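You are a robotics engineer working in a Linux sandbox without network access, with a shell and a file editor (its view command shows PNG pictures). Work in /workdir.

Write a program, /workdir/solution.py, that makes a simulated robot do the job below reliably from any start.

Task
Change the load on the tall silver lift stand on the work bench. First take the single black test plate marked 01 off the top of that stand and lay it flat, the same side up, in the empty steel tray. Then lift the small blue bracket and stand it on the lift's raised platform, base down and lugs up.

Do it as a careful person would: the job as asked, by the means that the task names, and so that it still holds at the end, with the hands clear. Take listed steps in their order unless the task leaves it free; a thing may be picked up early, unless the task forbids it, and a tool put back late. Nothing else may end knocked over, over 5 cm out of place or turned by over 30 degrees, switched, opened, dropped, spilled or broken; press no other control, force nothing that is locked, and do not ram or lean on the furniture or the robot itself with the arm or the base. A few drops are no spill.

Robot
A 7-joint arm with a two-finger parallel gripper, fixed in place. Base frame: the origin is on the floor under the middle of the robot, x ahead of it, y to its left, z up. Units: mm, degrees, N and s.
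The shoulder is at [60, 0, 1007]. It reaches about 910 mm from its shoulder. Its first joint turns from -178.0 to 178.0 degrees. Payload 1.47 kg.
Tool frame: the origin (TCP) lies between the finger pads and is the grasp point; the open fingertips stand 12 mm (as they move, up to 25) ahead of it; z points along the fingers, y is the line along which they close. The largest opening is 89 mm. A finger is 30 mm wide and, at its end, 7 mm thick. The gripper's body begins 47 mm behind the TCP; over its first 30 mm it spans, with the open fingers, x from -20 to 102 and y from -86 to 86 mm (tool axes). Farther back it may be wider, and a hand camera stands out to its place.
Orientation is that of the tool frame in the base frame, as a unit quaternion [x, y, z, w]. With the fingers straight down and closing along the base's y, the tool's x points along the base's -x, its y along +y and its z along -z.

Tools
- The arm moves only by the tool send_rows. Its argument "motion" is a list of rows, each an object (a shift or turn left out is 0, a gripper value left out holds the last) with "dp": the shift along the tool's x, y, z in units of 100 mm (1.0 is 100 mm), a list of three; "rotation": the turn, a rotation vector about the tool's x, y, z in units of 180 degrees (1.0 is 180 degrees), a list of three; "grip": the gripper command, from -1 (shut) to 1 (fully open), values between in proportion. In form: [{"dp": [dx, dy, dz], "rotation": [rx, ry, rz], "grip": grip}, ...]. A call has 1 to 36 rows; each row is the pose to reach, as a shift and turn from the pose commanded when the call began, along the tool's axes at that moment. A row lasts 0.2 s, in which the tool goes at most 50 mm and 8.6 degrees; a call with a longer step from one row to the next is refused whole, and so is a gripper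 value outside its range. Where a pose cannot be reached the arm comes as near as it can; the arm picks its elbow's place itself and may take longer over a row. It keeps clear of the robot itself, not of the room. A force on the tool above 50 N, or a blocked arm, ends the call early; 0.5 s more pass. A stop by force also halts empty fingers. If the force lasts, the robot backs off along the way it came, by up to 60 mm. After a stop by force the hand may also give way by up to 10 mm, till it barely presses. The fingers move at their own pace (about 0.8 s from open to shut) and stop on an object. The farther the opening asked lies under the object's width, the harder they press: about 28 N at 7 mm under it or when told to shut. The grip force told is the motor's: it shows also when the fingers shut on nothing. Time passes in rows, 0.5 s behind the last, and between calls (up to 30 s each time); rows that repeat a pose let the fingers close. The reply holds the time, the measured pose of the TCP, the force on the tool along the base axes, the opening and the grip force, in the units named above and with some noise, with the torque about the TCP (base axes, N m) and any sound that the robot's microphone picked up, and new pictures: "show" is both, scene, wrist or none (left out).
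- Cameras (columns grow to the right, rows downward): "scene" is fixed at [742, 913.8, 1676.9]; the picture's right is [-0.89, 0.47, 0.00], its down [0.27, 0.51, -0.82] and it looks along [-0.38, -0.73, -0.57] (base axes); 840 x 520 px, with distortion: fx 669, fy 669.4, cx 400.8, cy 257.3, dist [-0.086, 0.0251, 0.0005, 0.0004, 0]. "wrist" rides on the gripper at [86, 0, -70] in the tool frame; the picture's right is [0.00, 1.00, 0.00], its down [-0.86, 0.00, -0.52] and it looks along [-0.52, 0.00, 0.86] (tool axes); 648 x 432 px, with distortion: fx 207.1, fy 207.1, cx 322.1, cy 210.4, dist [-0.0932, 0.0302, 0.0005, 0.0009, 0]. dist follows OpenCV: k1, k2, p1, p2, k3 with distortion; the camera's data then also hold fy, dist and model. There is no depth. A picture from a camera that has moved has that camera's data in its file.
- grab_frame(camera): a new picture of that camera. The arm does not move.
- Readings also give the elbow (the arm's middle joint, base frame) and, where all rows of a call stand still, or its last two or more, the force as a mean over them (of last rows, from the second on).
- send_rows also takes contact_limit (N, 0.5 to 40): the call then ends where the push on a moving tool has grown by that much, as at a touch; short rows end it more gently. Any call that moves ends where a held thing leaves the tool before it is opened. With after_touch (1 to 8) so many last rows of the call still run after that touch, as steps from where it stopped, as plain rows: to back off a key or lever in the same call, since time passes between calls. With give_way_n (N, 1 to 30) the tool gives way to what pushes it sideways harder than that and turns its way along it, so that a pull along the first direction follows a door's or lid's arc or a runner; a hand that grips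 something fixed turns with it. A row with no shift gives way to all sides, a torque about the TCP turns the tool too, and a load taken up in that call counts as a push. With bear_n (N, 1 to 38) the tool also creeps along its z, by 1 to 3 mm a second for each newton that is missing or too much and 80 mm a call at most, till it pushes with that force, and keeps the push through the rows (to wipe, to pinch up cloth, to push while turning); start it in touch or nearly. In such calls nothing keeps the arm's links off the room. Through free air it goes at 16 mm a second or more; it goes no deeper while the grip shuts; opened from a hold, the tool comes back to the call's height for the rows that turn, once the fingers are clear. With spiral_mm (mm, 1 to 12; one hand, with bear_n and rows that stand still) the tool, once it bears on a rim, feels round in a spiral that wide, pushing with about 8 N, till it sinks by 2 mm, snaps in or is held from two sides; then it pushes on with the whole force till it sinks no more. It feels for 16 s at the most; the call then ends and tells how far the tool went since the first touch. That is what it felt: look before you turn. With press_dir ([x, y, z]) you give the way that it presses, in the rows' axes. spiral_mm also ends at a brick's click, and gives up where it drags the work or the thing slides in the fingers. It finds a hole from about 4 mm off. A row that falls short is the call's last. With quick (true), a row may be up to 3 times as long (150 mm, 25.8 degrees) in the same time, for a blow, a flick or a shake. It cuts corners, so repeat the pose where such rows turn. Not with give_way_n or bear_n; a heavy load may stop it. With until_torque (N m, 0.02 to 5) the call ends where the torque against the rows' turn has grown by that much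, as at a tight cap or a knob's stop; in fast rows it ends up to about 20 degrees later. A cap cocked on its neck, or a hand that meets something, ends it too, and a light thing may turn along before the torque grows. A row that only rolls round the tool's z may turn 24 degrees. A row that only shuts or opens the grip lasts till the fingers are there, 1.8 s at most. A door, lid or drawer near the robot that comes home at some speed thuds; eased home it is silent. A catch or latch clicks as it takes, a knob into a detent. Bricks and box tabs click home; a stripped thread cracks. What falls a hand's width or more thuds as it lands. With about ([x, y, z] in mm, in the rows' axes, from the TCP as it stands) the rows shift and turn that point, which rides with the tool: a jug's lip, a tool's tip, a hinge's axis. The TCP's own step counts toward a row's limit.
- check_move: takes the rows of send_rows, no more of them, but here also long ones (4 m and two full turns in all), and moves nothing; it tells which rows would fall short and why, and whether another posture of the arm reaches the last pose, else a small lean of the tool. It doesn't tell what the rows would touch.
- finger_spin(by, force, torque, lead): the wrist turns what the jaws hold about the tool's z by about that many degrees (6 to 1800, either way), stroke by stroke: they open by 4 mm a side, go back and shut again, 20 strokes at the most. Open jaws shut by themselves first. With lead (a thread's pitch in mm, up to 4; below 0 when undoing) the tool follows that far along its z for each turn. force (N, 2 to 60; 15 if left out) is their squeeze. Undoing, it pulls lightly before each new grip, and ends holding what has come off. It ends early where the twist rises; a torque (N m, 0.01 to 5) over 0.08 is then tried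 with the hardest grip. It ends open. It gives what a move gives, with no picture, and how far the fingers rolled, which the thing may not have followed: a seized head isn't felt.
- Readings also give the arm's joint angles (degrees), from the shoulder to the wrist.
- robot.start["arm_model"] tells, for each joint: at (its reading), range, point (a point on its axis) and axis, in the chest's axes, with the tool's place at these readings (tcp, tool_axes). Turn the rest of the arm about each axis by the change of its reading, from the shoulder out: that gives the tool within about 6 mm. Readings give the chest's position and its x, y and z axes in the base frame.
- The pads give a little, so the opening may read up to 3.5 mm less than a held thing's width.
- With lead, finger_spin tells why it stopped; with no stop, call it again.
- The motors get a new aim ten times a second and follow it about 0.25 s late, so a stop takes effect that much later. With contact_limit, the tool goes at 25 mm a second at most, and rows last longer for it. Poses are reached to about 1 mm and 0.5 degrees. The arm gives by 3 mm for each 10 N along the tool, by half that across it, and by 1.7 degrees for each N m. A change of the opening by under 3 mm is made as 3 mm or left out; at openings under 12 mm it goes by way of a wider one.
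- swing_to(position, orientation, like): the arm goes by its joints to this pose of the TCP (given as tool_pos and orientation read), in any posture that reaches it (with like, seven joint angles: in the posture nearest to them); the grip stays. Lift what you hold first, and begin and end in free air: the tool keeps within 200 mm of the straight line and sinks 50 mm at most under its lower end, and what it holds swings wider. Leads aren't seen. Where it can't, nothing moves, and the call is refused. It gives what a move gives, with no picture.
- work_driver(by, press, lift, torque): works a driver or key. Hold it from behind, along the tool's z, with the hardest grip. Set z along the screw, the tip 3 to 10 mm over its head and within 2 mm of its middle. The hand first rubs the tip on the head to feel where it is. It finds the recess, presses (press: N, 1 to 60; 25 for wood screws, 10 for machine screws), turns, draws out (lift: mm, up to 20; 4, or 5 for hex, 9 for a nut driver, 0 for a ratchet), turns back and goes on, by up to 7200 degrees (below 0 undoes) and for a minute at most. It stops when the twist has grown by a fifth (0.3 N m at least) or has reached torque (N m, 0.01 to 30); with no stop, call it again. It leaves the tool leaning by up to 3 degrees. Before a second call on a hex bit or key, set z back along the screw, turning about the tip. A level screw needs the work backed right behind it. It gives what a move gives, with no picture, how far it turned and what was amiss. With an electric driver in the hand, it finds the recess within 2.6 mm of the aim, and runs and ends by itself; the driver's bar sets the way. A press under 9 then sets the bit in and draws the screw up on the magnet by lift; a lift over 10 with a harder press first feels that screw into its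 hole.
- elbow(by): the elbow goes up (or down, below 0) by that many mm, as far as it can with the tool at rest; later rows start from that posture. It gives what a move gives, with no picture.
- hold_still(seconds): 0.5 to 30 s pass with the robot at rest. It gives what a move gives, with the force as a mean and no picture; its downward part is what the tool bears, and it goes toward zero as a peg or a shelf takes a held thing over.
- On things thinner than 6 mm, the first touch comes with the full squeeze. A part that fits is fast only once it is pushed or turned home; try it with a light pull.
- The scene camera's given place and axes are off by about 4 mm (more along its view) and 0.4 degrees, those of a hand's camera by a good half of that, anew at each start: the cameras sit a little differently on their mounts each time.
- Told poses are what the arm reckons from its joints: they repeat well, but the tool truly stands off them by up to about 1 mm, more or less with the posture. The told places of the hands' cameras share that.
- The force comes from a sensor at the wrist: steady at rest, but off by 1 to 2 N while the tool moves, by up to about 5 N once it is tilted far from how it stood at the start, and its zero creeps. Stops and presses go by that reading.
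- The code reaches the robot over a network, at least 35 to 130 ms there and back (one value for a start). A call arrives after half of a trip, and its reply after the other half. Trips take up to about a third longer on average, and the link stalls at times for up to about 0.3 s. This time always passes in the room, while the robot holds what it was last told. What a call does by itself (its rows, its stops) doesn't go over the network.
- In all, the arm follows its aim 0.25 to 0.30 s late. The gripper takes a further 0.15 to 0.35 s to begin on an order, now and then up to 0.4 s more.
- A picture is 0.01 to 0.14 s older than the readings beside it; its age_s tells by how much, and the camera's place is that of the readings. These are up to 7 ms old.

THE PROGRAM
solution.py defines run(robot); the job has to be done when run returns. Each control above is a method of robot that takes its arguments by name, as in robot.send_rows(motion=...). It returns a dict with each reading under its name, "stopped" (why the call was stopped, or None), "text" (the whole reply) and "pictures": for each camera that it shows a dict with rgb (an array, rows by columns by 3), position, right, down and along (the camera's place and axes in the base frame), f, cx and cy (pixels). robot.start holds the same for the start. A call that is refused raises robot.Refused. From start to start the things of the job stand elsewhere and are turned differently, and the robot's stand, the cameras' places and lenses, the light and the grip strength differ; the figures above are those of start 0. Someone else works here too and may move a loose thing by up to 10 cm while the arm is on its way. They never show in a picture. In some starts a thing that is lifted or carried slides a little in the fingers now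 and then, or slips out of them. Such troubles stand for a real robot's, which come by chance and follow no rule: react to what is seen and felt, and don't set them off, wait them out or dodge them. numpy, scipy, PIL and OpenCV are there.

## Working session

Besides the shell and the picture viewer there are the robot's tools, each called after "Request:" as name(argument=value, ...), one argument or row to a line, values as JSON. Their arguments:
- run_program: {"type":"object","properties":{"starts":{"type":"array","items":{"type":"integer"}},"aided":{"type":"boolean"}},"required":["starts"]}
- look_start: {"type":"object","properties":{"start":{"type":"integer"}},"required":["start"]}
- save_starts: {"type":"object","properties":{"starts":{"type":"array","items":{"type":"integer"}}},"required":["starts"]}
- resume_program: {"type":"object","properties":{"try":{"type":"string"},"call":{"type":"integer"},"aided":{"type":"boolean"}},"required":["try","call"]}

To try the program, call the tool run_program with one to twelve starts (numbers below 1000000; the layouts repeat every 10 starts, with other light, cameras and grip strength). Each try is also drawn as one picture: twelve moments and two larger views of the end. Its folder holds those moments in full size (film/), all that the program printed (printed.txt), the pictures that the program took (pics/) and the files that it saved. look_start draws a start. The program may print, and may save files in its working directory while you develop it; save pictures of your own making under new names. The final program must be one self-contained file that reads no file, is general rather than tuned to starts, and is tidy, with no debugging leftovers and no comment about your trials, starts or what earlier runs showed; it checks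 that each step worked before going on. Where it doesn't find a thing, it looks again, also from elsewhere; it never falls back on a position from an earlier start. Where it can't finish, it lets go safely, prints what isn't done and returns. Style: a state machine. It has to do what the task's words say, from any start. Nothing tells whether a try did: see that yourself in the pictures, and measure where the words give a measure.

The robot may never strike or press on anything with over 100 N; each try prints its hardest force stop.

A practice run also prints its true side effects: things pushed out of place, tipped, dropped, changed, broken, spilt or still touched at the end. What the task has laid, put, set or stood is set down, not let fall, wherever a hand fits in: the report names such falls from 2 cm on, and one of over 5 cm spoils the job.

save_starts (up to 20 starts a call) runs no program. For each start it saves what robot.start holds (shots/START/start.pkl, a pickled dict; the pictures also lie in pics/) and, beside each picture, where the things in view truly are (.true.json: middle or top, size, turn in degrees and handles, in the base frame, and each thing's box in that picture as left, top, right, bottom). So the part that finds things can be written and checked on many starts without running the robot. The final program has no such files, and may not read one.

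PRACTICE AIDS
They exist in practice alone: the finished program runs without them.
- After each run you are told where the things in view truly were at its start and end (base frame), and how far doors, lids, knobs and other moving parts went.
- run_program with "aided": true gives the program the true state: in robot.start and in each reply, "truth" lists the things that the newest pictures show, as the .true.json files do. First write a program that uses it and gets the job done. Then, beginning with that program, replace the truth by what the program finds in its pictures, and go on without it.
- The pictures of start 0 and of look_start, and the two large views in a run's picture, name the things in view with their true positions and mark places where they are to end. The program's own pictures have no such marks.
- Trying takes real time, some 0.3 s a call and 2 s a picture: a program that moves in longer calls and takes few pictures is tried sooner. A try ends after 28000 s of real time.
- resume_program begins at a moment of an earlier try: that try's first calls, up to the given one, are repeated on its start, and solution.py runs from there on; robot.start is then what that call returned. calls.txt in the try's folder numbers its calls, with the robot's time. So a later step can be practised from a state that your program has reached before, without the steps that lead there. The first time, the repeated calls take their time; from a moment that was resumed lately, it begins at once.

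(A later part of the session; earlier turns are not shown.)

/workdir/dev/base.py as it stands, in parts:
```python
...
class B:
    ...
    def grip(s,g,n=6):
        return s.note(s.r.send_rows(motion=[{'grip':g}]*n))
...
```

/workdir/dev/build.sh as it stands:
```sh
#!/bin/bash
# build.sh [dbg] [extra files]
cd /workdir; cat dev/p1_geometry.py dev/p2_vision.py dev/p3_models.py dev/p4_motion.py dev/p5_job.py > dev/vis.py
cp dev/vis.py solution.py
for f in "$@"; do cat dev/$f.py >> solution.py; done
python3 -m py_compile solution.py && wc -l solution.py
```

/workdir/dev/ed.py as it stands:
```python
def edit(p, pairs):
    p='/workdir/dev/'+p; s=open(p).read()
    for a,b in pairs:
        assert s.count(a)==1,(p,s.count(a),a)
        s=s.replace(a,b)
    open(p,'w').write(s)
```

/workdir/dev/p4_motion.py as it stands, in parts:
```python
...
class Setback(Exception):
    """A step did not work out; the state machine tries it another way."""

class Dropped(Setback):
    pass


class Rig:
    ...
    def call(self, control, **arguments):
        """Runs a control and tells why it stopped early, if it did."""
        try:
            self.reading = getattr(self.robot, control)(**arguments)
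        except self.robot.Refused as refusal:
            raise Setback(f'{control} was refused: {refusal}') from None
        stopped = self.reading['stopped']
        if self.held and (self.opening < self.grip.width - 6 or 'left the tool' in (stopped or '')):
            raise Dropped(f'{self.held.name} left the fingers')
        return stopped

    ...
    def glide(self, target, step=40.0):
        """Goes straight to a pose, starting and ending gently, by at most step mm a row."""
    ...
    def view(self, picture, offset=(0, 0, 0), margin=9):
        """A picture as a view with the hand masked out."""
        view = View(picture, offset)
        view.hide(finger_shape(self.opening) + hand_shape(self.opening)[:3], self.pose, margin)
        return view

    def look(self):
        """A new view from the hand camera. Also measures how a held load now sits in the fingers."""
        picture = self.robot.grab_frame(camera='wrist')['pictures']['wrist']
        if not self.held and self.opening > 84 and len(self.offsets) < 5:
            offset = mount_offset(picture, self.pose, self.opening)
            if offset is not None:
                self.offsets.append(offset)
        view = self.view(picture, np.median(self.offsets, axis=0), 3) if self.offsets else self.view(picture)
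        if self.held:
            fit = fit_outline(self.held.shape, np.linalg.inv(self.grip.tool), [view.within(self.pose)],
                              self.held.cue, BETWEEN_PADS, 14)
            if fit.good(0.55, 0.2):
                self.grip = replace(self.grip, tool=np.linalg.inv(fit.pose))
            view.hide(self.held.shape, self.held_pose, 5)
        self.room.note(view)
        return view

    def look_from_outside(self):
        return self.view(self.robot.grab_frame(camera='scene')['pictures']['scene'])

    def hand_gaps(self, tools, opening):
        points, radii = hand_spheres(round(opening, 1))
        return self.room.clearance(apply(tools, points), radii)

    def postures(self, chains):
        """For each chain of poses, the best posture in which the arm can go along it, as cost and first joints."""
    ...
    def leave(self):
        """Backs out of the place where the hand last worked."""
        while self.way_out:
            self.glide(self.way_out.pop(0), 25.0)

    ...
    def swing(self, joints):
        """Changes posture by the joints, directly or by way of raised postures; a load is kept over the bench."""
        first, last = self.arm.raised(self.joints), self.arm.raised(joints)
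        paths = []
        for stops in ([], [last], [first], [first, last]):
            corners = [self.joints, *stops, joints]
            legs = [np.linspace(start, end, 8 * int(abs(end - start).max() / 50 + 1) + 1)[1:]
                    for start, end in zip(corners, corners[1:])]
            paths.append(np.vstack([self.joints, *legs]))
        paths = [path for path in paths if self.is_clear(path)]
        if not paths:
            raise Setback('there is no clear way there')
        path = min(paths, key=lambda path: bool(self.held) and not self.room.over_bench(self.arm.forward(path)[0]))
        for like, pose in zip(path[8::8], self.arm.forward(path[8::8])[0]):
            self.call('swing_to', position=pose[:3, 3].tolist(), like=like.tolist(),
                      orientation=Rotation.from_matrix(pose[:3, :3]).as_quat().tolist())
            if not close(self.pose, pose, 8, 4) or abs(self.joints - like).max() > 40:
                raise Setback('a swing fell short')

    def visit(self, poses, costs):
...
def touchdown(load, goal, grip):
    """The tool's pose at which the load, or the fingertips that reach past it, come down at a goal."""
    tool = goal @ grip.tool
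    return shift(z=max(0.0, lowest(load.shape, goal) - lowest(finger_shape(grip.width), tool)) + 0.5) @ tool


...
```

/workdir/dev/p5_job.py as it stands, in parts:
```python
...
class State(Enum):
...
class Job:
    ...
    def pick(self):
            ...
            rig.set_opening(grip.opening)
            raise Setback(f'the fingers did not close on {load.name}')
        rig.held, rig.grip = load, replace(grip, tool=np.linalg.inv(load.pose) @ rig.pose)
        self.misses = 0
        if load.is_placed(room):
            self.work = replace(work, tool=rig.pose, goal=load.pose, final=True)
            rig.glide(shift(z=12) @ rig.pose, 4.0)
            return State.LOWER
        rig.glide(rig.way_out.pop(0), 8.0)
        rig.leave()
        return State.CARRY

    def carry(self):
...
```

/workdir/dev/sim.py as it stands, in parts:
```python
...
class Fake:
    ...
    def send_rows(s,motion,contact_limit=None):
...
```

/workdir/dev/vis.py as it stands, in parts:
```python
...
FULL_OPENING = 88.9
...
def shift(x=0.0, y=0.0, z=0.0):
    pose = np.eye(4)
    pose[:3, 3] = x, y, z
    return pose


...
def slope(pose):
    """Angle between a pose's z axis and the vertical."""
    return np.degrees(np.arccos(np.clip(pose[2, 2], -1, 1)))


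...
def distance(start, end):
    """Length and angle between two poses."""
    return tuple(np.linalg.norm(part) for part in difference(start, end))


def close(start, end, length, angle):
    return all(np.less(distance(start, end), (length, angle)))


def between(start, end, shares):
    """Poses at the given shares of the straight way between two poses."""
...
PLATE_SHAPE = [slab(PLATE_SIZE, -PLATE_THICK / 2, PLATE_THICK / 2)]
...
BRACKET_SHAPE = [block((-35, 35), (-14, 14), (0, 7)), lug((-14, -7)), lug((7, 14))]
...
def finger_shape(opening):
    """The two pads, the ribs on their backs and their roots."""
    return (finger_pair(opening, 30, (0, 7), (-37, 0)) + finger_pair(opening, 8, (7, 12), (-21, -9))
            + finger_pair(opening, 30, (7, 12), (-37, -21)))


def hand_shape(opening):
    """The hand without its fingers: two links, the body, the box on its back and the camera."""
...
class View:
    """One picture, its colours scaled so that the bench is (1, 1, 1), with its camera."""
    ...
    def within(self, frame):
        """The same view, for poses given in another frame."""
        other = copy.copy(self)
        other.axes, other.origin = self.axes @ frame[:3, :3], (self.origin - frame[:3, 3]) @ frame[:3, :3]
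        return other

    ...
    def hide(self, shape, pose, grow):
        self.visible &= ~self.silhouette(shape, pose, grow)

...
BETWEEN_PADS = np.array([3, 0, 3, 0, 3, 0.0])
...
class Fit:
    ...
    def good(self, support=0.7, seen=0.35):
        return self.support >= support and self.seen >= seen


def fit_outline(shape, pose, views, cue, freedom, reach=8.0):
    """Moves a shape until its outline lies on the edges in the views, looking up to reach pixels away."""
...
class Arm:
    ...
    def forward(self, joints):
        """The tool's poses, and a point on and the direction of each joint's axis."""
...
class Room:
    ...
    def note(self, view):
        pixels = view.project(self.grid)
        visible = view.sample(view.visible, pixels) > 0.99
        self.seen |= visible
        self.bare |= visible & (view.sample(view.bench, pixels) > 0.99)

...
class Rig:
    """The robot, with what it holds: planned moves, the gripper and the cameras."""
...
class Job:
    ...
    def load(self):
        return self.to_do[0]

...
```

```bash
cd /workdir/dev && cat util.py | head -40; cat > t_hold.py <<'EOF'
import sys, glob, pickle, numpy as np
from vis import *
np.set_printoptions(precision=1, suppress=True, linewidth=170)
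for f in sorted(glob.glob('/workdir/runs/01[0-9]_*/v_*.pkl')):
    d = pickle.load(open(f, 'rb'))
    if not d['held']: continue
    plate = 'plate' in d['held']; shape, cue = (PLATE_SHAPE, 'colour') if plate else (BRACKET_SHAPE, 'warmth')
    tool, op = d['tool'], d['opening']
    v = View(d['pic'], np.median(d['offsets'], axis=0) if d['offsets'] else (0, 0, 0))
    v.hide(finger_shape(op) + hand_shape(op)[:3], tool, 3 if d['offsets'] else 9)
    t = d['truth'].get('black test plate' if plate else 'small blue bracket')
    prior = np.linalg.inv(d['grip0']); down = -tool[2, :3] * (1, 0, 1); down /= np.linalg.norm(down)
    out = []
    for s in (0, 10, 20, 30):
        fit = fit_outline(shape, shift(*s * down) @ prior, [v.within(tool)], cue, BETWEEN_PADS, 14)
        c = (tool @ fit.pose @ shift(z=0 if plate else 19))[:3, 3]
        out.append(f"{fit.support:.2f}/{fit.seen:.2f} dz{c[2]-t['centre'][2]:5.1f} sl{slope(tool@fit.pose):4.0f}")
    print(f[14:-4].ljust(18), 'P' if plate else 'B', f"{t['tilt']:2d}", ' | '.join(out))
EOF
python3 t_hold.py
```

```text
import sys,glob,pickle,time,json
import numpy as np, cv2
from scipy.spatial.transform import Rotation
np.set_printoptions(precision=2,suppress=True,linewidth=170)
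def tool(d):
    T=np.eye(4); T[:3,3]=d['tool_pos']; T[:3,:3]=Rotation.from_quat(d['orientation']).as_matrix(); return T
def overlay(rgb,v,items,k=3,box=None):
    im=cv2.resize((255*(rgb/255.)**.65).astype(np.uint8),None,fx=k,fy=k,interpolation=cv2.INTER_CUBIC)
    for shape,pose,col in items:
        for p in v.outline(shape,pose)[1]: cv2.circle(im,tuple(((p+.5)*k*4-2).round().astype(int)),4,col,-1,cv2.LINE_AA,2)
    return im if box is None else im[box[1]*k:box[3]*k,box[0]*k:box[2]*k]
def save(f,im): cv2.imwrite(f,np.ascontiguousarray(im[...,::-1]))
def pic(png):
    p=json.load(open(png[:-3]+'json')); p['rgb']=cv2.imread(png)[...,::-1].copy(); return p
def load_view(f, V):
    d=pickle.load(open(f,'rb'))
    v=V.View(d['pic'], np.median(d['offsets'] or [(0,0,0)],axis=0))
    v.hide(V.finger_shape(d['opening'])+V.hand_shape(d['opening'])[:3], d['tool'], 3 if d['offsets'] else 9)
    if d['held']: v.hide(V.PLATE_SHAPE if 'plate' in d['held'] else V.BRACKET_SHAPE, d['held_pose'], 5)
    return d,v
def true_pose(d, V, name):
    t=d['truth'][{'plate':'black test plate','tray':'parts tray','bracket':'small blue bracket','lift':'lift platen top'}[name]]
    c=t.get('centre',t.get('top')); z={'plate':c[2]-.5,'tray':900,'bracket':c[2]-19,'lift':c[2]}[name]
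    return V.shift(c[0],c[1],z)@V.turn('z',t['yaw'])
010_start0/v_005   P  0 0.87/0.40 dz -2.4 sl   1 | 0.47/0.73 dz -7.2 sl   8 | 0.53/0.80 dz-12.8 sl  18 | 0.52/0.80 dz-13.2 sl  18
010_start0/v_010   B  0 0.98/0.36 dz  1.4 sl   2 | 0.98/0.35 dz  1.1 sl   2 | 0.92/0.41 dz -4.7 sl   2 | 0.86/0.52 dz-11.9 sl   1
010_start4/v_005   P  0 0.90/0.70 dz -0.4 sl   0 | 0.91/0.70 dz -0.4 sl   0 | 0.46/0.76 dz -9.4 sl  15 | 0.43/0.77 dz -9.8 sl  15
010_start4/v_010   B  0 1.00/0.40 dz  1.8 sl   1 | 1.00/0.38 dz  1.3 sl   0 | 1.00/0.38 dz  0.7 sl   1 | 0.53/0.62 dz-23.1 sl   1
010_start5/v_005   P  0 0.99/0.70 dz -1.3 sl   0 | 0.99/0.70 dz -1.4 sl   1 | 0.51/0.77 dz-10.5 sl  14 | 0.47/0.77 dz-11.2 sl  13
010_start5/v_010   B  0 1.00/0.39 dz  1.0 sl   0 | 0.88/0.39 dz -3.1 sl   1 | 0.88/0.39 dz -4.2 sl   1 | 0.53/0.60 dz-24.4 sl   0
010_start6/v_005   P  0 0.97/0.72 dz  0.0 sl   1 | 0.97/0.72 dz -0.2 sl   1 | 0.53/0.75 dz -7.0 sl  12 | 0.32/0.87 dz-17.8 sl   5
010_start6/v_015   B  0 1.00/0.44 dz  1.5 sl   1 | 1.00/0.44 dz  1.1 sl   1 | 1.00/0.44 dz  0.7 sl   2 | 0.52/0.60 dz-22.4 sl   1
011_start1/v_005   P  2 0.84/0.70 dz  2.4 sl   2 | 0.81/0.70 dz  2.1 sl   3 | 0.51/0.76 dz -6.3 sl  13 | 0.28/0.94 dz-22.2 sl   4
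011_start2/v_017   P 90 0.78/0.82 dz -1.1 sl  85 | 0.78/0.82 dz -1.1 sl  84 | 0.23/0.85 dz-17.5 sl  84 | 0.42/0.86 dz-30.4 sl  86
011_start2/v_033   P  0 1.00/0.77 dz -0.4 sl   0 | 1.00/0.77 dz -0.5 sl   0 | 0.21/1.00 dz-27.3 sl   1 | 0.08/1.00 dz-30.0 sl   2
011_start2/v_034   P  0 1.00/0.77 dz -0.9 sl   1 | 1.00/0.77 dz -1.1 sl   0 | 0.02/1.00 dz-25.5 sl   3 | 0.05/1.00 dz-29.9 sl   1
011_start2/v_047   P  0 1.00/0.77 dz -0.6 sl   0 | 1.00/0.77 dz -0.6 sl   0 | 0.19/1.00 dz-17.0 sl   3 | 0.08/1.00 dz-31.5 sl   3
011_start2/v_052   B  0 0.94/0.43 dz -0.2 sl   2 | 0.94/0.43 dz -1.6 sl   4 | 0.40/0.59 dz-20.3 sl   2 | 0.41/0.61 dz-24.9 sl   0
011_start7/v_031   P  5 0.58/0.74 dz -2.0 sl   3 | 0.59/0.75 dz -2.7 sl   2 | 0.52/0.78 dz -8.2 sl   7 | 0.45/0.80 dz-14.9 sl  16
011_start7/v_042   B  4 0.96/0.49 dz -1.1 sl   4 | 0.94/0.49 dz -2.5 sl   2 | 0.94/0.47 dz -4.1 sl   0 | 0.83/0.46 dz -5.7 sl   3
011_start8/v_005   P  0 0.88/0.40 dz -1.6 sl   0 | 0.86/0.40 dz -1.8 sl   0 | 0.45/0.82 dz-12.4 sl  17 | 0.43/0.83 dz-12.9 sl  17
011_start8/v_010   B  0 0.98/0.38 dz  3.2 sl   0 | 0.98/0.37 dz  2.8 sl   1 | 0.98/0.37 dz  2.5 sl   1 | 0.69/0.57 dz-13.7 sl   1
011_start9/v_005   P  0 0.96/0.72 dz -0.3 sl   0 | 0.96/0.72 dz -0.3 sl   0 | 0.52/0.75 dz -7.6 sl  11 | 0.27/0.91 dz-20.4 sl   4
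011_start9/v_010   B  0 0.82/0.47 dz  0.3 sl   1 | 0.90/0.50 dz -1.8 sl   5 | 0.57/0.62 dz-19.8 sl   7 | 0.40/0.66 dz-24.0 sl   1
011_start9/v_013   B  0 1.00/0.43 dz  0.8 sl   1 | 1.00/0.42 dz  0.0 sl   2 | 0.55/0.59 dz-21.0 sl   3 | 0.53/0.63 dz-23.3 sl   0
013_start1/v_005   P  3 0.81/0.71 dz  2.4 sl   3 | 0.80/0.71 dz  2.3 sl   3 | 0.49/0.75 dz -3.5 sl   7 | 0.30/0.94 dz-21.1 sl   6
013_start1/v_018   B  0 1.00/0.40 dz  1.3 sl   0 | 0.96/0.43 dz  0.2 sl   1 | 0.88/0.46 dz -4.8 sl   3 | 0.45/0.57 dz-25.0 sl   0
013_start12/v_016  P  1 0.91/0.77 dz  0.7 sl   1 | 0.44/0.75 dz -4.6 sl   8 | 0.12/0.95 dz-19.7 sl   1 | 0.11/1.00 dz-33.4 sl   3
013_start12/v_017  P  1 0.93/0.77 dz  0.0 sl   0 | 0.06/0.76 dz -7.7 sl   1 | 0.05/0.94 dz-20.0 sl   1 | 0.02/1.00 dz-28.7 sl   0
013_start12/v_018  P  3 0.91/0.76 dz  0.7 sl   2 | 0.91/0.77 dz -0.9 sl   3 | 0.12/0.97 dz-18.9 sl   1 | 0.18/1.00 dz-29.3 sl   2
013_start12/v_023  B  0 0.98/0.41 dz  1.2 sl   1 | 0.98/0.41 dz  0.2 sl   2 | 0.96/0.41 dz -1.1 sl   3 | 0.45/0.60 dz-24.1 sl   1
013_start13/v_009  P  0 0.99/0.70 dz -0.1 sl   0 | 0.99/0.70 dz -0.2 sl   0 | 0.65/0.75 dz -8.3 sl  13 | 0.36/0.88 dz-18.6 sl   5
013_start13/v_019  B  3 1.00/0.47 dz -0.0 sl   4 | 1.00/0.47 dz -1.2 sl   2 | 1.00/0.47 dz -2.5 sl   0 | 1.00/0.46 dz -3.7 sl   2
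013_start17/v_005  P  0 0.84/0.72 dz  0.4 sl   0 | 0.84/0.72 dz -0.3 sl   1 | 0.49/0.76 dz -6.7 sl  11 | 0.27/1.00 dz-29.6 sl   3
013_start17/v_015  B  0 1.00/0.43 dz  2.8 sl   0 | 1.00/0.44 dz  2.3 sl   1 | 0.51/0.58 dz-11.9 sl   4 | 0.48/0.63 dz-20.7 sl   0
014_start20/v_005  P 14 0.79/0.76 dz  7.8 sl   2 | 0.82/0.79 dz  5.2 sl   2 | 0.95/0.84 dz -0.6 sl  13 | 0.95/0.85 dz -0.7 sl  13
014_start20/v_013  B  0 0.96/0.38 dz  2.2 sl   2 | 0.95/0.36 dz  1.9 sl   2 | 0.95/0.37 dz  1.6 sl   2 | 0.71/0.48 dz -5.7 sl   1
014_start21/v_005  P  0 0.82/0.69 dz  2.4 sl   5 | 0.76/0.69 dz  1.8 sl   4 | 0.51/0.76 dz -7.0 sl  11 | 0.31/0.88 dz-18.5 sl   5
014_start21/v_010  B  1 1.00/0.39 dz  0.2 sl   0 | 1.00/0.41 dz -0.2 sl   2 | 1.00/0.43 dz -0.5 sl   2 | 0.48/0.62 dz-25.1 sl   1
014_start21/v_014  B  0 1.00/0.43 dz  0.2 sl   1 | 1.00/0.42 dz -0.3 sl   2 | 1.00/0.42 dz -0.8 sl   3 | 0.41/0.60 dz-25.6 sl   2
014_start22/v_005  P  0 0.86/0.70 dz  0.8 sl   2 | 0.85/0.70 dz  0.7 sl   2 | 0.54/0.76 dz -7.2 sl  11 | 0.32/0.87 dz-19.0 sl   5
014_start22/v_010  B  0 0.83/0.42 dz  0.1 sl   0 | 0.80/0.44 dz -2.6 sl   3 | 0.42/0.60 dz-20.9 sl   2 | 0.43/0.61 dz-25.4 sl   0
014_start23/v_005  P  4 0.99/0.73 dz -0.2 sl   4 | 0.99/0.73 dz -0.3 sl   4 | 0.99/0.73 dz -0.5 sl   4 | 0.53/0.77 dz -7.0 sl  15
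014_start23/v_010  B  0 1.00/0.43 dz  1.5 sl   0 | 1.00/0.42 dz  0.1 sl   3 | 0.98/0.42 dz -0.8 sl   5 | 0.41/0.57 dz-23.8 sl   1
014_start24/v_005  P  0 0.98/0.71 dz -1.5 sl   1 | 0.98/0.71 dz -1.5 sl   1 | 0.49/0.77 dz-10.1 sl  15 | 0.30/0.90 dz-20.2 sl   3
014_start24/v_010  B  0 1.00/0.38 dz  2.1 sl   1 | 1.00/0.38 dz  1.8 sl   0 | 1.00/0.38 dz  1.4 sl   0 | 0.58/0.62 dz-22.5 sl   1
014_start25/v_005  P  0 0.97/0.69 dz -0.6 sl   0 | 0.97/0.69 dz -0.7 sl   0 | 0.51/0.75 dz -9.7 sl  14 | 0.50/0.75 dz-10.2 sl  14
014_start25/v_015  B  0 1.00/0.39 dz  2.5 sl   1 | 0.98/0.39 dz  2.1 sl   1 | 0.98/0.38 dz  1.7 sl   1 | 0.95/0.39 dz  1.0 sl   1
014_start26/v_005  P  3 0.90/0.78 dz -1.4 sl   2 | 0.88/0.77 dz -1.5 sl   1 | 0.88/0.77 dz -1.6 sl   1 | 0.52/0.87 dz -8.3 sl  14
014_start26/v_010  B  3 0.98/0.42 dz  0.3 sl   1 | 0.98/0.43 dz -0.8 sl   1 | 0.98/0.43 dz -1.4 sl   2 | 0.45/0.61 dz-25.5 sl   0
014_start27/v_005  P  2 0.84/0.72 dz  1.9 sl   1 | 0.83/0.71 dz  0.4 sl   1 | 0.49/0.76 dz -7.1 sl  13 | 0.51/0.76 dz -7.8 sl  13
014_start27/v_020  B  0 0.51/0.43 dz 29.5 sl   1 | 0.98/0.59 dz  2.4 sl   4 | 0.98/0.59 dz  0.6 sl   2 | 1.00/0.59 dz -1.1 sl   0
014_start27/v_021  B  1 0.43/0.42 dz 31.0 sl   1 | 0.95/0.61 dz  3.5 sl   4 | 0.98/0.61 dz  2.0 sl   3 | 0.98/0.60 dz  0.9 sl   1
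014_start27/v_022  B  1 0.40/0.42 dz 31.6 sl   1 | 0.98/0.58 dz  3.1 sl   4 | 0.98/0.60 dz  1.8 sl   2 | 0.98/0.60 dz  0.6 sl   1
014_start27/v_023  B  0 0.95/0.61 dz  4.2 sl   5 | 0.94/0.60 dz  3.3 sl   4 | 0.94/0.60 dz  2.0 sl   2 | 0.95/0.61 dz  1.0 sl   1
014_start27/v_024  B  5 1.00/0.59 dz  1.8 sl   1 | 1.00/0.59 dz  0.6 sl   3 | 1.00/0.60 dz -0.3 sl   4 | 1.00/0.61 dz -1.6 sl   5
014_start27/v_028  B  1 1.00/0.41 dz -0.9 sl   1 | 1.00/0.44 dz -1.7 sl   0 | 1.00/0.44 dz -2.8 sl   2 | 0.33/0.59 dz-25.5 sl   1
```

```bash
cd /workdir/dev && cp p4_motion.py old/p4_b.py && cp p5_job.py old/p5_b.py && python3 - <<'EOF'
from ed import edit
edit('p4_motion.py', [
("""class Dropped(Setback):
    pass
""", """class Refusal(Setback):
    \"\"\"The robot would not take a call; nothing has moved.\"\"\"


class Dropped(Setback):
    \"\"\"The load is no longer in the fingers.\"\"\"
"""),
("raise Setback(f'{control} was refused: {refusal}') from None", "raise Refusal(f'{control} was refused: {refusal}') from None"),
("""        if self.held:
            fit = fit_outline(self.held.shape, np.linalg.inv(self.grip.tool), [view.within(self.pose)],
                              self.held.cue, BETWEEN_PADS, 14)
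            if fit.good(0.55, 0.2):
                self.grip = replace(self.grip, tool=np.linalg.inv(fit.pose))
            view.hide(self.held.shape, self.held_pose, 5)
        self.room.note(view)
        return view
""", """        if self.held:
            self.measure_hold(view.within(self.pose))
            view.hide(self.held.shape, self.held_pose, 5)
        self.room.note(view)
        return view

    def measure_hold(self, view):
        \"\"\"Fits the held load where it was and, in case that it has slid, farther down between the pads.\"\"\"
        down = -self.pose[2, :3] * (1, 0, 1)
        fits = [fit_outline(self.held.shape, shift(*slide * down) @ np.linalg.inv(self.grip.tool), [view],
                            self.held.cue, BETWEEN_PADS, 14) for slide in (0, 11, 22)]
        fit = max(fits, key=lambda fit: fit.support + 0.1 * (fit is fits[0]))
        if fit.good(0.55, 0.2):
            self.grip = replace(self.grip, tool=np.linalg.inv(fit.pose))
"""),
("""        for like, pose in zip(path[8::8], self.arm.forward(path[8::8])[0]):
            self.call('swing_to', position=pose[:3, 3].tolist(), like=like.tolist(),
                      orientation=Rotation.from_matrix(pose[:3, :3]).as_quat().tolist())
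            if not close(self.pose, pose, 8, 4) or abs(self.joints - like).max() > 40:
                raise Setback('a swing fell short')
""", """        for piece in path[1:].reshape(-1, 8, 7):
            self.swing_along(piece)

    def swing_along(self, postures):
        \"\"\"Swings to the last of a row of postures; in two halves where the whole is refused.\"\"\"
        pose = self.arm.forward(postures)[0][-1]
        try:
            self.call('swing_to', position=pose[:3, 3].tolist(), like=postures[-1].tolist(),
                      orientation=Rotation.from_matrix(pose[:3, :3]).as_quat().tolist())
        except Refusal:
            if len(postures) == 1:
                raise
            for half in np.split(postures, 2):
                self.swing_along(half)
        if not close(self.pose, pose, 8, 4) or abs(self.joints - postures[-1]).max() > 40:
            raise Setback('a swing fell short')
"""),
])
edit('p5_job.py', [
("""        rig.glide(rig.way_out.pop(0), 8.0)
        rig.leave()
        return State.CARRY
""", """        rig.glide(hover, 8.0)
        if not at_lift:
            rig.look()
            if distance(grip.tool, rig.grip.tool)[0] > 15:     # it has slid to the fingertips: grip it anew
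                self.work = replace(work, tool=touchdown(load, load.pose, rig.grip), goal=load.pose)
                return State.LOWER
        rig.way_out.pop(0)
        rig.leave()
        return State.CARRY
""")])
EOF
grep -n "way_out" p5_job.py p4_motion.py
```

```text
p5_job.py:207:            rig.way_out = [gate]
p5_job.py:216:        rig.way_out = [hover, gate] if at_lift else [hover]
p5_job.py:239:        rig.way_out.pop(0)
p5_job.py:250:            rig.way_out = [hover]
p5_job.py:267:        rig.way_out = [gate] if at_lift else [hover]
p5_job.py:269:        rig.way_out = [hover, gate] if at_lift else [hover]
p5_job.py:294:        while rig.way_out:
p5_job.py:295:            rig.glide(rig.way_out.pop(0), 15.0 if views else 8.0)
p4_motion.py:25:        self.way_out = []
p4_motion.py:184:        while self.way_out:
p4_motion.py:185:            self.glide(self.way_out.pop(0), 25.0)
```

```bash
cd /workdir && cat > dev/x_drop.py <<'EOF'


# forced drops, to practise the recovery
_glide = Rig.glide; DROP = {}
def _drop_glide(rig, target, step=40.0):
    if 'rng' not in DROP:
        DROP['rng'] = rng = np.random.default_rng(int(rig.robot.start['pictures']['wrist']['rgb'].astype(int).sum()))
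        DROP['the test plate'] = int(rng.random() < 0.4); DROP['the blue bracket'] = int(rng.random() < 0.5)
    length, angle = distance(rig.pose, target)
    if rig.held and length > 80 and DROP[rig.held.name] >= 0:
        DROP[rig.held.name] -= 1
        if DROP[rig.held.name] < 0:
            count = min(36, int(np.pi / 2 * max(length / step, angle / 8)) + 1)
            shares = (1 - np.cos(np.pi * np.arange(1, count + 1) / count)) / 2
            rows = rig.rows(between(rig.pose, target, shares)); k = int(DROP['rng'].integers(0, max(1, count - 2)))
            rows = rows[:k + 3]; rows[k]['grip'] = 2 * min(88.9, rig.grip.width + 9) / FULL_OPENING - 1
            rig.reading = rig.robot.send_rows(motion=rows)
            rig.reading = rig.robot.send_rows(motion=[{'grip': -1}] * 2)
            print('FORCED DROP', rig.held.name, 'row', k, 'of', count, 'at', rig.pose[:3, 3])
            raise Dropped(f'{rig.held.name} left the fingers')
    return _glide(rig, target, step)
Rig.glide = _drop_glide
EOF
dev/build.sh dbg x_drop; cat > dev/sum.sh <<'EOF'
#!/bin/bash
for d in /workdir/runs/$1*; do echo "=== $d"; grep -E "^[A-Z_]+: |^ END|REFUSED|FORCED|^<< inspect|Not done|Traceback|Error" $d/printed.txt | sed 's/<< inspect cpu [0-9.]* /   /; s/  *$//' | cut -c1-${2:-150}; done
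EOF
chmod +x dev/sum.sh
```

```text
1630 solution.py
```

Request:
run_program(
  starts=[30,31,32,33,34,35],
  aided=true,
)

```text
start 30: the program ran to its end; ended at 688 s after 507 calls; force stops 0; side effects: plate was dropped, not set down; blue part was dropped, not set down; picture: runs/017_start30/film.png
truly, at the start (base frame, mm): black test plate middle [597.0, 514.0, 1216.0], turned -43.0 degrees; parts tray top [333.0, 363.0, 903.0], turned -64.0 degrees; small blue bracket middle [533.0, 88.0, 919.0], turned 169.0 degrees; lift platen top top [597.0, 514.0, 1213.0], turned -45.0 degrees
truly, at the end (base frame, mm): black test plate middle [335.0, 363.0, 906.0], turned -62.0 degrees; parts tray top [333.0, 363.0, 903.0], turned -64.0 degrees; small blue bracket middle [511.0, 622.0, 919.0], turned 53.0 degrees; lift platen top top [597.0, 514.0, 1213.0], turned -45.0 degrees; hose offcut middle [259.0, 611.0, 905.0], turned -45.0 degrees; spacer block middle [465.0, 641.0, 912.0], turned -53.0 degrees; spacer block middle [439.0, 700.0, 912.0], turned -37.0 degrees; lift platen middle [597.0, 514.0, 1181.0], slid to 99.8 (shut 0.0, open 100.0); steel parts tray middle [333.0, 363.0, 911.0], turned -64.0 degrees; air start button middle [646.0, 437.0, 938.0], slid to -0.0 (shut 0.0, open 3.0); lift lever middle [484.0, 909.0, 1084.0], turned to 25.0 degrees (shut -25.0, open 25.0); air vent button middle [674.0, 409.0, 938.0], slid to -0.0 (shut 0.0, open 3.0); spanner middle [582.0, 298.0, 904.0], turned -48.0 degrees; pusher middle [114.0, 840.0, 921.0], slid to 0.0 (shut 0.0, open 112.0)
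truly, parts that move: lift platen slides from 0 (shut) to 100 (open) mm: 100 at the start, 99.7 to 100 on the way, 99.8 at the end; air start button slides from 0 (shut) to 3 (open) mm: -0 at the start, -0 to -0 on the way, -0 at the end; air vent button slides from 0 (shut) to 3 (open) mm: -0 at the start, -0 to -0 on the way, -0 at the end; lift lever turns from -25 (shut) to 25 (open) degrees: 25 at the start, 25 to 25 on the way, 25 at the end; stacker lever turns from -25 (shut) to 25 (open) degrees: -25 at the start, -25 to -25 on the way, -25 at the end; pusher slides from 0 (shut) to 112 (open) mm: 0 at the start, 0 to 0 on the way, 0 at the end; clamp jaw slides from 0 (shut) to 58 (open) mm: 0 at the start, 0 to 0 on the way, 0 at the end

start 31: the program ran to its end; ended at 263 s after 177 calls; force stops 0; side effects: none; picture: runs/017_start31/film.png
truly, at the start (base frame, mm): black test plate middle [561.0, 408.0, 1216.0], turned -43.0 degrees; parts tray top [214.0, 302.0, 903.0], turned 30.0 degrees; small blue bracket middle [332.0, 133.0, 919.0], turned 26.0 degrees; lift platen top top [561.0, 408.0, 1213.0], turned -45.0 degrees; lift platen middle [561.0, 408.0, 1181.0], slid to 100.0 (shut 0.0, open 100.0); steel parts tray middle [214.0, 302.0, 911.0], turned 30.0 degrees
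truly, at the end (base frame, mm): black test plate middle [215.0, 307.0, 906.0], turned 33.0 degrees; parts tray top [214.0, 302.0, 903.0], turned 30.0 degrees; small blue bracket middle [562.0, 408.0, 1232.0], turned 45.0 degrees; lift platen top top [561.0, 408.0, 1213.0], turned -45.0 degrees; lift platen middle [561.0, 408.0, 1181.0], slid to 99.8 (shut 0.0, open 100.0)
truly, parts that move: lift platen slides from 0 (shut) to 100 (open) mm: 100 at the start, 99.6 to 100 on the way, 99.8 at the end; air start button slides from 0 (shut) to 3 (open) mm: -0 at the start, -0 to -0 on the way, -0 at the end; air vent button slides from 0 (shut) to 3 (open) mm: -0 at the start, -0 to -0 on the way, -0 at the end; lift lever turns from -25 (shut) to 25 (open) degrees: 25 at the start, 25 to 25 on the way, 25 at the end

start 32: the program ran to its end; ended at 290 s after 193 calls; force stops 0; side effects: blue part was dropped, not set down; plate was dropped, not set down; picture: runs/017_start32/film.png
truly, at the start (base frame, mm): black test plate middle [526.0, 443.0, 1216.0], turned -43.0 degrees; parts tray top [327.0, 314.0, 903.0], turned 141.0 degrees; small blue bracket middle [407.0, 91.0, 919.0], turned 141.0 degrees; lift platen top top [526.0, 443.0, 1213.0], turned -45.0 degrees
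truly, at the end (base frame, mm): black test plate middle [328.0, 314.0, 906.0], turned 51.0 degrees; parts tray top [327.0, 314.0, 903.0], turned 141.0 degrees; small blue bracket middle [528.0, 444.0, 1232.0], turned 45.0 degrees; lift platen top top [526.0, 443.0, 1213.0], turned -45.0 degrees; lift platen middle [526.0, 443.0, 1181.0], slid to 99.6 (shut 0.0, open 100.0)
truly, parts that move: lift platen slides from 0 (shut) to 100 (open) mm: 100 at the start, 99.6 to 100 on the way, 99.6 at the end; air start button slides from 0 (shut) to 3 (open) mm: -0 at the start, -0 to -0 on the way, -0 at the end; air vent button slides from 0 (shut) to 3 (open) mm: -0 at the start, -0 to -0 on the way, -0 at the end; lift lever turns from -25 (shut) to 25 (open) degrees: 25 at the start, 25 to 25 on the way, 25 at the end

start 33: the program ran to its end; ended at 284 s after 210 calls; force stops 0; side effects: blue part was dropped, not set down; plate was dropped, not set down; picture: runs/017_start33/film.png
truly, at the start (base frame, mm): black test plate middle [491.0, 478.0, 1216.0], turned -43.0 degrees; parts tray top [254.0, 459.0, 903.0], turned 58.0 degrees; small blue bracket middle [394.0, 180.0, 919.0], turned 42.0 degrees; lift platen top top [491.0, 478.0, 1213.0], turned -45.0 degrees; lift platen middle [491.0, 478.0, 1181.0], slid to 100.0 (shut 0.0, open 100.0)
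truly, at the end (base frame, mm): black test plate middle [253.0, 459.0, 906.0], turned -121.0 degrees; parts tray top [254.0, 459.0, 903.0], turned 58.0 degrees; small blue bracket middle [488.0, 474.0, 1232.0], turned -45.0 degrees; lift platen top top [491.0, 478.0, 1213.0], turned -45.0 degrees; lift platen middle [491.0, 478.0, 1181.0], slid to 99.5 (shut 0.0, open 100.0)
truly, parts that move: lift platen slides from 0 (shut) to 100 (open) mm: 100 at the start, 99.5 to 100 on the way, 99.5 at the end; air start button slides from 0 (shut) to 3 (open) mm: -0 at the start, -0 to -0 on the way, -0 at the end; air vent button slides from 0 (shut) to 3 (open) mm: -0 at the start, -0 to -0 on the way, -0 at the end; lift lever turns from -25 (shut) to 25 (open) degrees: 25 at the start, 25 to 25 on the way, 25 at the end; pusher slides from 0 (shut) to 112 (open) mm: 0 at the start, 0 to 0 on the way, 0 at the end

start 34: the program ran to its end; ended at 208 s after 139 calls; force stops 0; side effects: none; picture: runs/017_start34/film.png
truly, at the start (base frame, mm): black test plate middle [561.0, 478.0, 1216.0], turned -43.0 degrees; parts tray top [406.0, 450.0, 903.0], turned 123.0 degrees; small blue bracket middle [573.0, -15.0, 919.0], turned 7.0 degrees; lift platen top top [561.0, 478.0, 1213.0], turned -45.0 degrees
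truly, at the end (base frame, mm): black test plate middle [406.0, 450.0, 906.0], turned -57.0 degrees; parts tray top [406.0, 450.0, 903.0], turned 123.0 degrees; small blue bracket middle [561.0, 481.0, 1231.0], turned 45.0 degrees; lift platen top top [561.0, 478.0, 1212.0], turned -45.0 degrees; lift platen middle [561.0, 478.0, 1180.0], slid to 98.5 (shut 0.0, open 100.0)
truly, parts that move: lift platen slides from 0 (shut) to 100 (open) mm: 100 at the start, 98.5 to 100 on the way, 98.5 at the end; air start button slides from 0 (shut) to 3 (open) mm: -0 at the start, -0 to -0 on the way, -0 at the end; air vent button slides from 0 (shut) to 3 (open) mm: -0 at the start, -0 to -0 on the way, -0 at the end; lift lever turns from -25 (shut) to 25 (open) degrees: 25 at the start, 25 to 25 on the way, 25 at the end

start 35: the program ran to its end; ended at 184 s after 114 calls; force stops 0; side effects: none; picture: runs/017_start35/film.png
truly, at the start (base frame, mm): black test plate middle [561.0, 478.0, 1216.0], turned -43.0 degrees; parts tray top [330.0, 381.0, 903.0], turned -133.0 degrees; small blue bracket middle [532.0, 77.0, 919.0], turned -17.0 degrees; lift platen top top [561.0, 478.0, 1213.0], turned -45.0 degrees
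truly, at the end (base frame, mm): black test plate middle [331.0, 380.0, 906.0], turned -43.0 degrees; parts tray top [330.0, 381.0, 903.0], turned -133.0 degrees; small blue bracket middle [563.0, 480.0, 1230.0], turned 45.0 degrees; lift platen top top [561.0, 478.0, 1211.0], turned -45.0 degrees; lift platen middle [561.0, 478.0, 1179.0], slid to 97.8 (shut 0.0, open 100.0)
truly, parts that move: lift platen slides from 0 (shut) to 100 (open) mm: 100 at the start, 97.8 to 100 on the way, 97.8 at the end; air start button slides from 0 (shut) to 3 (open) mm: -0 at the start, -0 to -0 on the way, -0 at the end; air vent button slides from 0 (shut) to 3 (open) mm: -0 at the start, -0 to -0 on the way, -0 at the end; lift lever turns from -25 (shut) to 25 (open) degrees: 25 at the start, 25 to 25 on the way, 25 at the end
```

```bash
cd /workdir; dev/sum.sh 017_start3[1-5] 170; dev/sum.sh 017_start30 170 | awk '!s[$0]++' | head -50
```

```text
=== /workdir/runs/017_start31
PICK: the test plate left the fingers
   the test plate [ 564.8  409.7 1216.3] yaw 46.9 slope 2.9 TRUE [564.0, 410.0, 1216.0] -43.0 tilt 0 [1213.0, 1218.0]
FORCED DROP the test plate row 7 of 15 at [ 281.   306.3 1058.3]
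CARRY: the test plate left the fingers
   the test plate [365.5 306.8 912.1] yaw 20.2 slope 14.5 TRUE [365.0, 308.0, 914.0] 20.0 tilt 17 [900.0, 928.0]
   the test plate [366.4 308.4 913.2] yaw 19.6 slope 19.2 TRUE [365.0, 308.0, 914.0] 20.0 tilt 17 [900.0, 928.0]
LOWER: the test plate left the fingers
   the test plate [213.7 306.5 905.5] yaw 32.2 slope 0.0 TRUE [214.0, 307.0, 906.0] 32.0 tilt 0 [904.0, 909.0]
   the blue bracket [331.9 132.8 900. ] yaw 26.3 slope 0.0 TRUE [332.0, 133.0, 919.0] 26.0 tilt 0 [900.0, 938.0]
FORCED DROP the blue bracket row 0 of 5 at [ 325.   130.1 1063.9]
CARRY: the blue bracket left the fingers
   the blue bracket [320.3 122.  900. ] yaw 21.5 slope 0.0 TRUE [320.0, 122.0, 919.0] 22.0 tilt 0 [900.0, 938.0]
    REFUSED swing_to it found no way there; nothing moved
    REFUSED swing_to it found no way there; nothing moved
 END {'SURVEY': 1, 'INSPECT': 6, 'PICK': 6, 'CARRY': 4, 'LOWER': 3, 'CHECK': 2, 'REVIEW': 1} todo []
=== /workdir/runs/017_start32
FORCED DROP the test plate row 2 of 8 at [ 465.   377.3 1261.1]
PICK: the test plate left the fingers
   the test plate [ 525.4  443.  1215.7] yaw 47.0 slope 0.0 TRUE [476.0, 404.0, 907.0] -36.0 tilt 6 [900.0, 915.0]
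INSPECT: the test plate is not there
   the test plate [ 525.4  443.  1215.7] yaw 47.0 slope 0.0 TRUE [476.0, 404.0, 907.0] -36.0 tilt 6 [900.0, 915.0]
   the test plate [475.6 403.5 905.1] yaw 53.8 slope 7.3 TRUE [476.0, 404.0, 907.0] -36.0 tilt 6 [900.0, 915.0]
   the blue bracket [407.1  90.8 900. ] yaw 140.8 slope 0.0 TRUE [407.0, 91.0, 919.0] 141.0 tilt 0 [900.0, 938.0]
PICK: the fingers met something on their way to the blue bracket
   the blue bracket [407.1  91.1 900. ] yaw 141.1 slope 0.0 TRUE [407.0, 91.0, 919.0] 141.0 tilt 0 [900.0, 938.0]
PICK: the fingers met something on their way to the blue bracket
   the blue bracket [406.8  90.9 900. ] yaw 140.8 slope 0.0 TRUE [407.0, 91.0, 919.0] 141.0 tilt 0 [900.0, 938.0]
FORCED DROP the blue bracket row 14 of 17 at [ 437.1  348.2 1285.2]
CARRY: the blue bracket left the fingers
   the blue bracket [379.7 293.2 906.4] yaw 84.4 slope 6.6 TRUE [382.0, 292.0, 926.0] 85.0 tilt 6 [904.0, 949.0]
   the blue bracket [380.5 294.2 906.6] yaw 85.1 slope 5.3 TRUE [382.0, 292.0, 926.0] 85.0 tilt 6 [904.0, 949.0]
 END {'SURVEY': 1, 'SEARCH': 1, 'INSPECT': 8, 'PICK': 6, 'CARRY': 3, 'LOWER': 2, 'CHECK': 2, 'REVIEW': 1} todo []
=== /workdir/runs/017_start33
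FORCED DROP the test plate row 5 of 8 at [ 403.7  385.4 1265. ]
PICK: the test plate left the fingers
   the test plate [434.6 347.1 908.6] yaw 38.2 slope 171.2 TRUE [435.0, 347.0, 908.0] 128.0 tilt 172 [900.0, 917.0]
   the test plate [434.7 347.3 908.2] yaw 38.1 slope 171.2 TRUE [435.0, 347.0, 908.0] 128.0 tilt 172 [900.0, 917.0]
    REFUSED swing_to it found no way there; nothing moved
   the test plate [370.4 324.1 906.9] yaw 2.2 slope 9.5 TRUE [370.0, 324.0, 909.0] -88.0 tilt 9 [900.0, 917.0]
   the blue bracket [393.5 180.7 900. ] yaw 41.7 slope 0.0 TRUE [394.0, 180.0, 919.0] 42.0 tilt 0 [900.0, 938.0]
FORCED DROP the blue bracket row 1 of 10 at [ 430.2  413.1 1283.8]
CARRY: the blue bracket left the fingers
   the blue bracket [393.3 180.5 900. ] yaw 42.0 slope 0.0 TRUE [399.0, 134.0, 914.0] -63.0 tilt 90 [900.0, 928.0]
INSPECT: the blue bracket is not there
   the blue bracket [393.3 180.5 900. ] yaw 42.0 slope 0.0 TRUE [399.0, 134.0, 914.0] -63.0 tilt 90 [900.0, 928.0]
   the blue bracket [382.  126.3 914. ] yaw 117.0 slope 90.0 TRUE [399.0, 134.0, 914.0] -63.0 tilt 90 [900.0, 928.0]
 END {'SURVEY': 1, 'SEARCH': 1, 'INSPECT': 7, 'PICK': 5, 'CARRY': 4, 'LOWER': 3, 'CHECK': 2, 'REVIEW': 1} todo []
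=== /workdir/runs/017_start34
FORCED DROP the test plate row 2 of 8 at [ 501.4  414.5 1259.8]
PICK: the test plate left the fingers
   the test plate [ 560.7  478.8 1214.2] yaw 47.2 slope 0.0 TRUE [448.0, 228.0, 902.0] -92.0 tilt 0 [900.0, 905.0]
INSPECT: the test plate is not there
   the test plate [ 560.7  478.8 1214.2] yaw 47.2 slope 0.0 TRUE [448.0, 228.0, 902.0] -92.0 tilt 0 [900.0, 905.0]
   the test plate [448.  228.8 902.5] yaw -1.4 slope 0.0 TRUE [448.0, 228.0, 902.0] -92.0 tilt 0 [900.0, 905.0]
   the blue bracket [573.6 -13.4 900. ] yaw 7.0 slope 0.0 TRUE [573.0, -15.0, 919.0] 7.0 tilt 0 [900.0, 938.0]
FORCED DROP the blue bracket row 6 of 10 at [ 554.1  472.3 1275.7]
CARRY: the blue bracket left the fingers
   the blue bracket [ 543.8  462.5 1213.3] yaw 45.2 slope 0.0 TRUE [545.0, 462.0, 1231.0] 45.0 tilt 0 [1212.0, 1250.0]
 END {'SURVEY': 1, 'SEARCH': 1, 'INSPECT': 5, 'PICK': 4, 'CARRY': 3, 'LOWER': 2, 'CHECK': 2, 'REVIEW': 1} todo []
=== /workdir/runs/017_start35
FORCED DROP the test plate row 1 of 8 at [ 517.4  432.3 1258.5]
PICK: the test plate left the fingers
   the test plate [ 548.1  465.7 1215.5] yaw 46.7 slope 0.0 TRUE [549.0, 466.0, 1215.0] -43.0 tilt 0 [1213.0, 1218.0]
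   the blue bracket [532.3  77.4 900. ] yaw 163.2 slope 0.0 TRUE [532.0, 77.0, 919.0] -17.0 tilt 0 [900.0, 938.0]
FORCED DROP the blue bracket row 7 of 11 at [ 554.8  472.3 1276. ]
CARRY: the blue bracket left the fingers
   the blue bracket [ 543.3  451.8 1212.9] yaw 46.0 slope 0.0 TRUE [544.0, 452.0, 1230.0] 46.0 tilt 0 [1212.0, 1249.0]
 END {'SURVEY': 1, 'INSPECT': 3, 'PICK': 4, 'CARRY': 3, 'LOWER': 2, 'CHECK': 2, 'REVIEW': 1} todo []
=== /workdir/runs/017_start30
PICK: the test plate left the fingers
   the test plate [ 597.3  517.5 1215.4] yaw 45.4 slope 0.0 TRUE [597.0, 517.0, 1216.0] -44.0 tilt 0 [1213.0, 1218.0]
FORCED DROP the test plate row 3 of 8 at [ 523.5  439.  1262.8]
   the test plate [ 596.8  516.9 1215.7] yaw 45.4 slope 0.0 TRUE [537.0, 457.0, 902.0] -54.0 tilt 0 [900.0, 905.0]
INSPECT: the test plate is not there
   the test plate [537.  456.9 902.5] yaw 35.7 slope 0.0 TRUE [537.0, 457.0, 902.0] -54.0 tilt 0 [900.0, 905.0]
   the test plate [535.9 457.5 902.5] yaw 35.4 slope 0.0 TRUE [536.0, 458.0, 902.0] -55.0 tilt 0 [900.0, 905.0]
CARRY: the test plate left the fingers
   the test plate [492.2 382.5 906.5] yaw 38.0 slope 7.0 TRUE [492.0, 382.0, 907.0] -52.0 tilt 7 [900.0, 915.0]
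   the test plate [334.9 362.7 905.5] yaw 27.5 slope 0.0 TRUE [335.0, 362.0, 906.0] -63.0 tilt 0 [904.0, 909.0]
   the blue bracket [533.   88.4 900. ] yaw -11.4 slope 0.0 TRUE [533.0, 88.0, 919.0] 169.0 tilt 0 [900.0, 938.0]
FORCED DROP the blue bracket row 14 of 18 at [ 504.   412.8 1283.7]
CARRY: the blue bracket left the fingers
   the blue bracket [415.7 474.5 900. ] yaw 124.3 slope 0.0 TRUE [417.0, 474.0, 919.0] -56.0 tilt 0 [900.0, 938.0]
   the blue bracket [416.7 474.  900. ] yaw 124.3 slope 0.0 TRUE [417.0, 474.0, 919.0] -56.0 tilt 0 [900.0, 938.0]
PICK: the blue bracket left the fingers
   the blue bracket [412.1 479.  900. ] yaw 131.2 slope 0.0 TRUE [412.0, 479.0, 919.0] -49.0 tilt 0 [900.0, 938.0]
   the blue bracket [412.7 478.3 900. ] yaw 130.9 slope 0.0 TRUE [511.0, 622.0, 919.0] 53.0 tilt 0 [900.0, 938.0]
INSPECT: the blue bracket is not there
   the blue bracket [511.1 623.3 900. ] yaw 53.0 slope 0.0 TRUE [511.0, 622.0, 919.0] 53.0 tilt 0 [900.0, 938.0]
   the blue bracket [511.4 622.4 900. ] yaw 53.3 slope 0.0 TRUE [511.0, 622.0, 919.0] 53.0 tilt 0 [900.0, 938.0]
PICK: there is no way to grip the blue bracket
   the blue bracket [511.3 622.2 900. ] yaw 52.7 slope 0.0 TRUE [511.0, 622.0, 919.0] 53.0 tilt 0 [900.0, 938.0]
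   the blue bracket [511.3 622.1 900. ] yaw 52.9 slope 0.0 TRUE [511.0, 622.0, 919.0] 53.0 tilt 0 [900.0, 938.0]
   the blue bracket [511.4 622.3 900. ] yaw 53.1 slope 0.0 TRUE [511.0, 622.0, 919.0] 53.0 tilt 0 [900.0, 938.0]
   the blue bracket [511.5 622.3 900. ] yaw 53.1 slope 0.0 TRUE [511.0, 622.0, 919.0] 53.0 tilt 0 [900.0, 938.0]
   the blue bracket [511.3 622.1 900. ] yaw 53.1 slope 0.0 TRUE [511.0, 622.0, 919.0] 53.0 tilt 0 [900.0, 938.0]
   the blue bracket [511.8 622.3 900. ] yaw 52.3 slope 0.0 TRUE [511.0, 622.0, 919.0] 53.0 tilt 0 [900.0, 938.0]
   the blue bracket [511.6 622.1 900. ] yaw 53.0 slope 0.0 TRUE [511.0, 622.0, 919.0] 53.0 tilt 0 [900.0, 938.0]
   the blue bracket [511.3 622.4 900. ] yaw 53.2 slope 0.0 TRUE [511.0, 622.0, 919.0] 53.0 tilt 0 [900.0, 938.0]
   the blue bracket [511.5 622.3 900. ] yaw 53.3 slope 0.0 TRUE [511.0, 622.0, 919.0] 53.0 tilt 0 [900.0, 938.0]
   the blue bracket [511.2 622.5 900. ] yaw 53.2 slope 0.0 TRUE [511.0, 622.0, 919.0] 53.0 tilt 0 [900.0, 938.0]
   the blue bracket [511.2 622.6 900. ] yaw 53.2 slope 0.0 TRUE [511.0, 622.0, 919.0] 53.0 tilt 0 [900.0, 938.0]
   the blue bracket [511.3 622.3 900. ] yaw 53.2 slope 0.0 TRUE [511.0, 622.0, 919.0] 53.0 tilt 0 [900.0, 938.0]
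   the blue bracket [511.2 622.4 900. ] yaw 53.2 slope 0.0 TRUE [511.0, 622.0, 919.0] 53.0 tilt 0 [900.0, 938.0]
   the blue bracket [513.5 620.8 900. ] yaw 48.6 slope 0.0 TRUE [511.0, 622.0, 919.0] 53.0 tilt 0 [900.0, 938.0]
   the blue bracket [511.1 622.3 900. ] yaw 53.1 slope 0.0 TRUE [511.0, 622.0, 919.0] 53.0 tilt 0 [900.0, 938.0]
   the blue bracket [511.4 622.4 900. ] yaw 52.9 slope 0.0 TRUE [511.0, 622.0, 919.0] 53.0 tilt 0 [900.0, 938.0]
   the blue bracket [511.3 622.3 900. ] yaw 53.1 slope 0.0 TRUE [511.0, 622.0, 919.0] 53.0 tilt 0 [900.0, 938.0]
   the blue bracket [511.6 622.  900. ] yaw 51.7 slope 0.0 TRUE [511.0, 622.0, 919.0] 53.0 tilt 0 [900.0, 938.0]
   the blue bracket [511.3 622.1 900. ] yaw 53.2 slope 0.0 TRUE [511.0, 622.0, 919.0] 53.0 tilt 0 [900.0, 938.0]
   the blue bracket [511.2 622.4 900. ] yaw 53.0 slope 0.0 TRUE [511.0, 622.0, 919.0] 53.0 tilt 0 [900.0, 938.0]
   the blue bracket [511.5 621.9 900. ] yaw 53.1 slope 0.0 TRUE [511.0, 622.0, 919.0] 53.0 tilt 0 [900.0, 938.0]
   the blue bracket [511.2 622.5 900. ] yaw 53.1 slope 0.0 TRUE [511.0, 622.0, 919.0] 53.0 tilt 0 [900.0, 938.0]
   the blue bracket [511.5 622.3 900. ] yaw 52.7 slope 0.0 TRUE [511.0, 622.0, 919.0] 53.0 tilt 0 [900.0, 938.0]
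   the blue bracket [511.1 622.6 900. ] yaw 53.4 slope 0.0 TRUE [511.0, 622.0, 919.0] 53.0 tilt 0 [900.0, 938.0]
   the blue bracket [511.4 622.2 900. ] yaw 53.1 slope 0.0 TRUE [511.0, 622.0, 919.0] 53.0 tilt 0 [900.0, 938.0]
   the blue bracket [511.3 622.4 900. ] yaw 53.1 slope 0.0 TRUE [511.0, 622.0, 919.0] 53.0 tilt 0 [900.0, 938.0]
   the blue bracket [510.9 622.3 900. ] yaw 53.2 slope 0.0 TRUE [511.0, 622.0, 919.0] 53.0 tilt 0 [900.0, 938.0]
```

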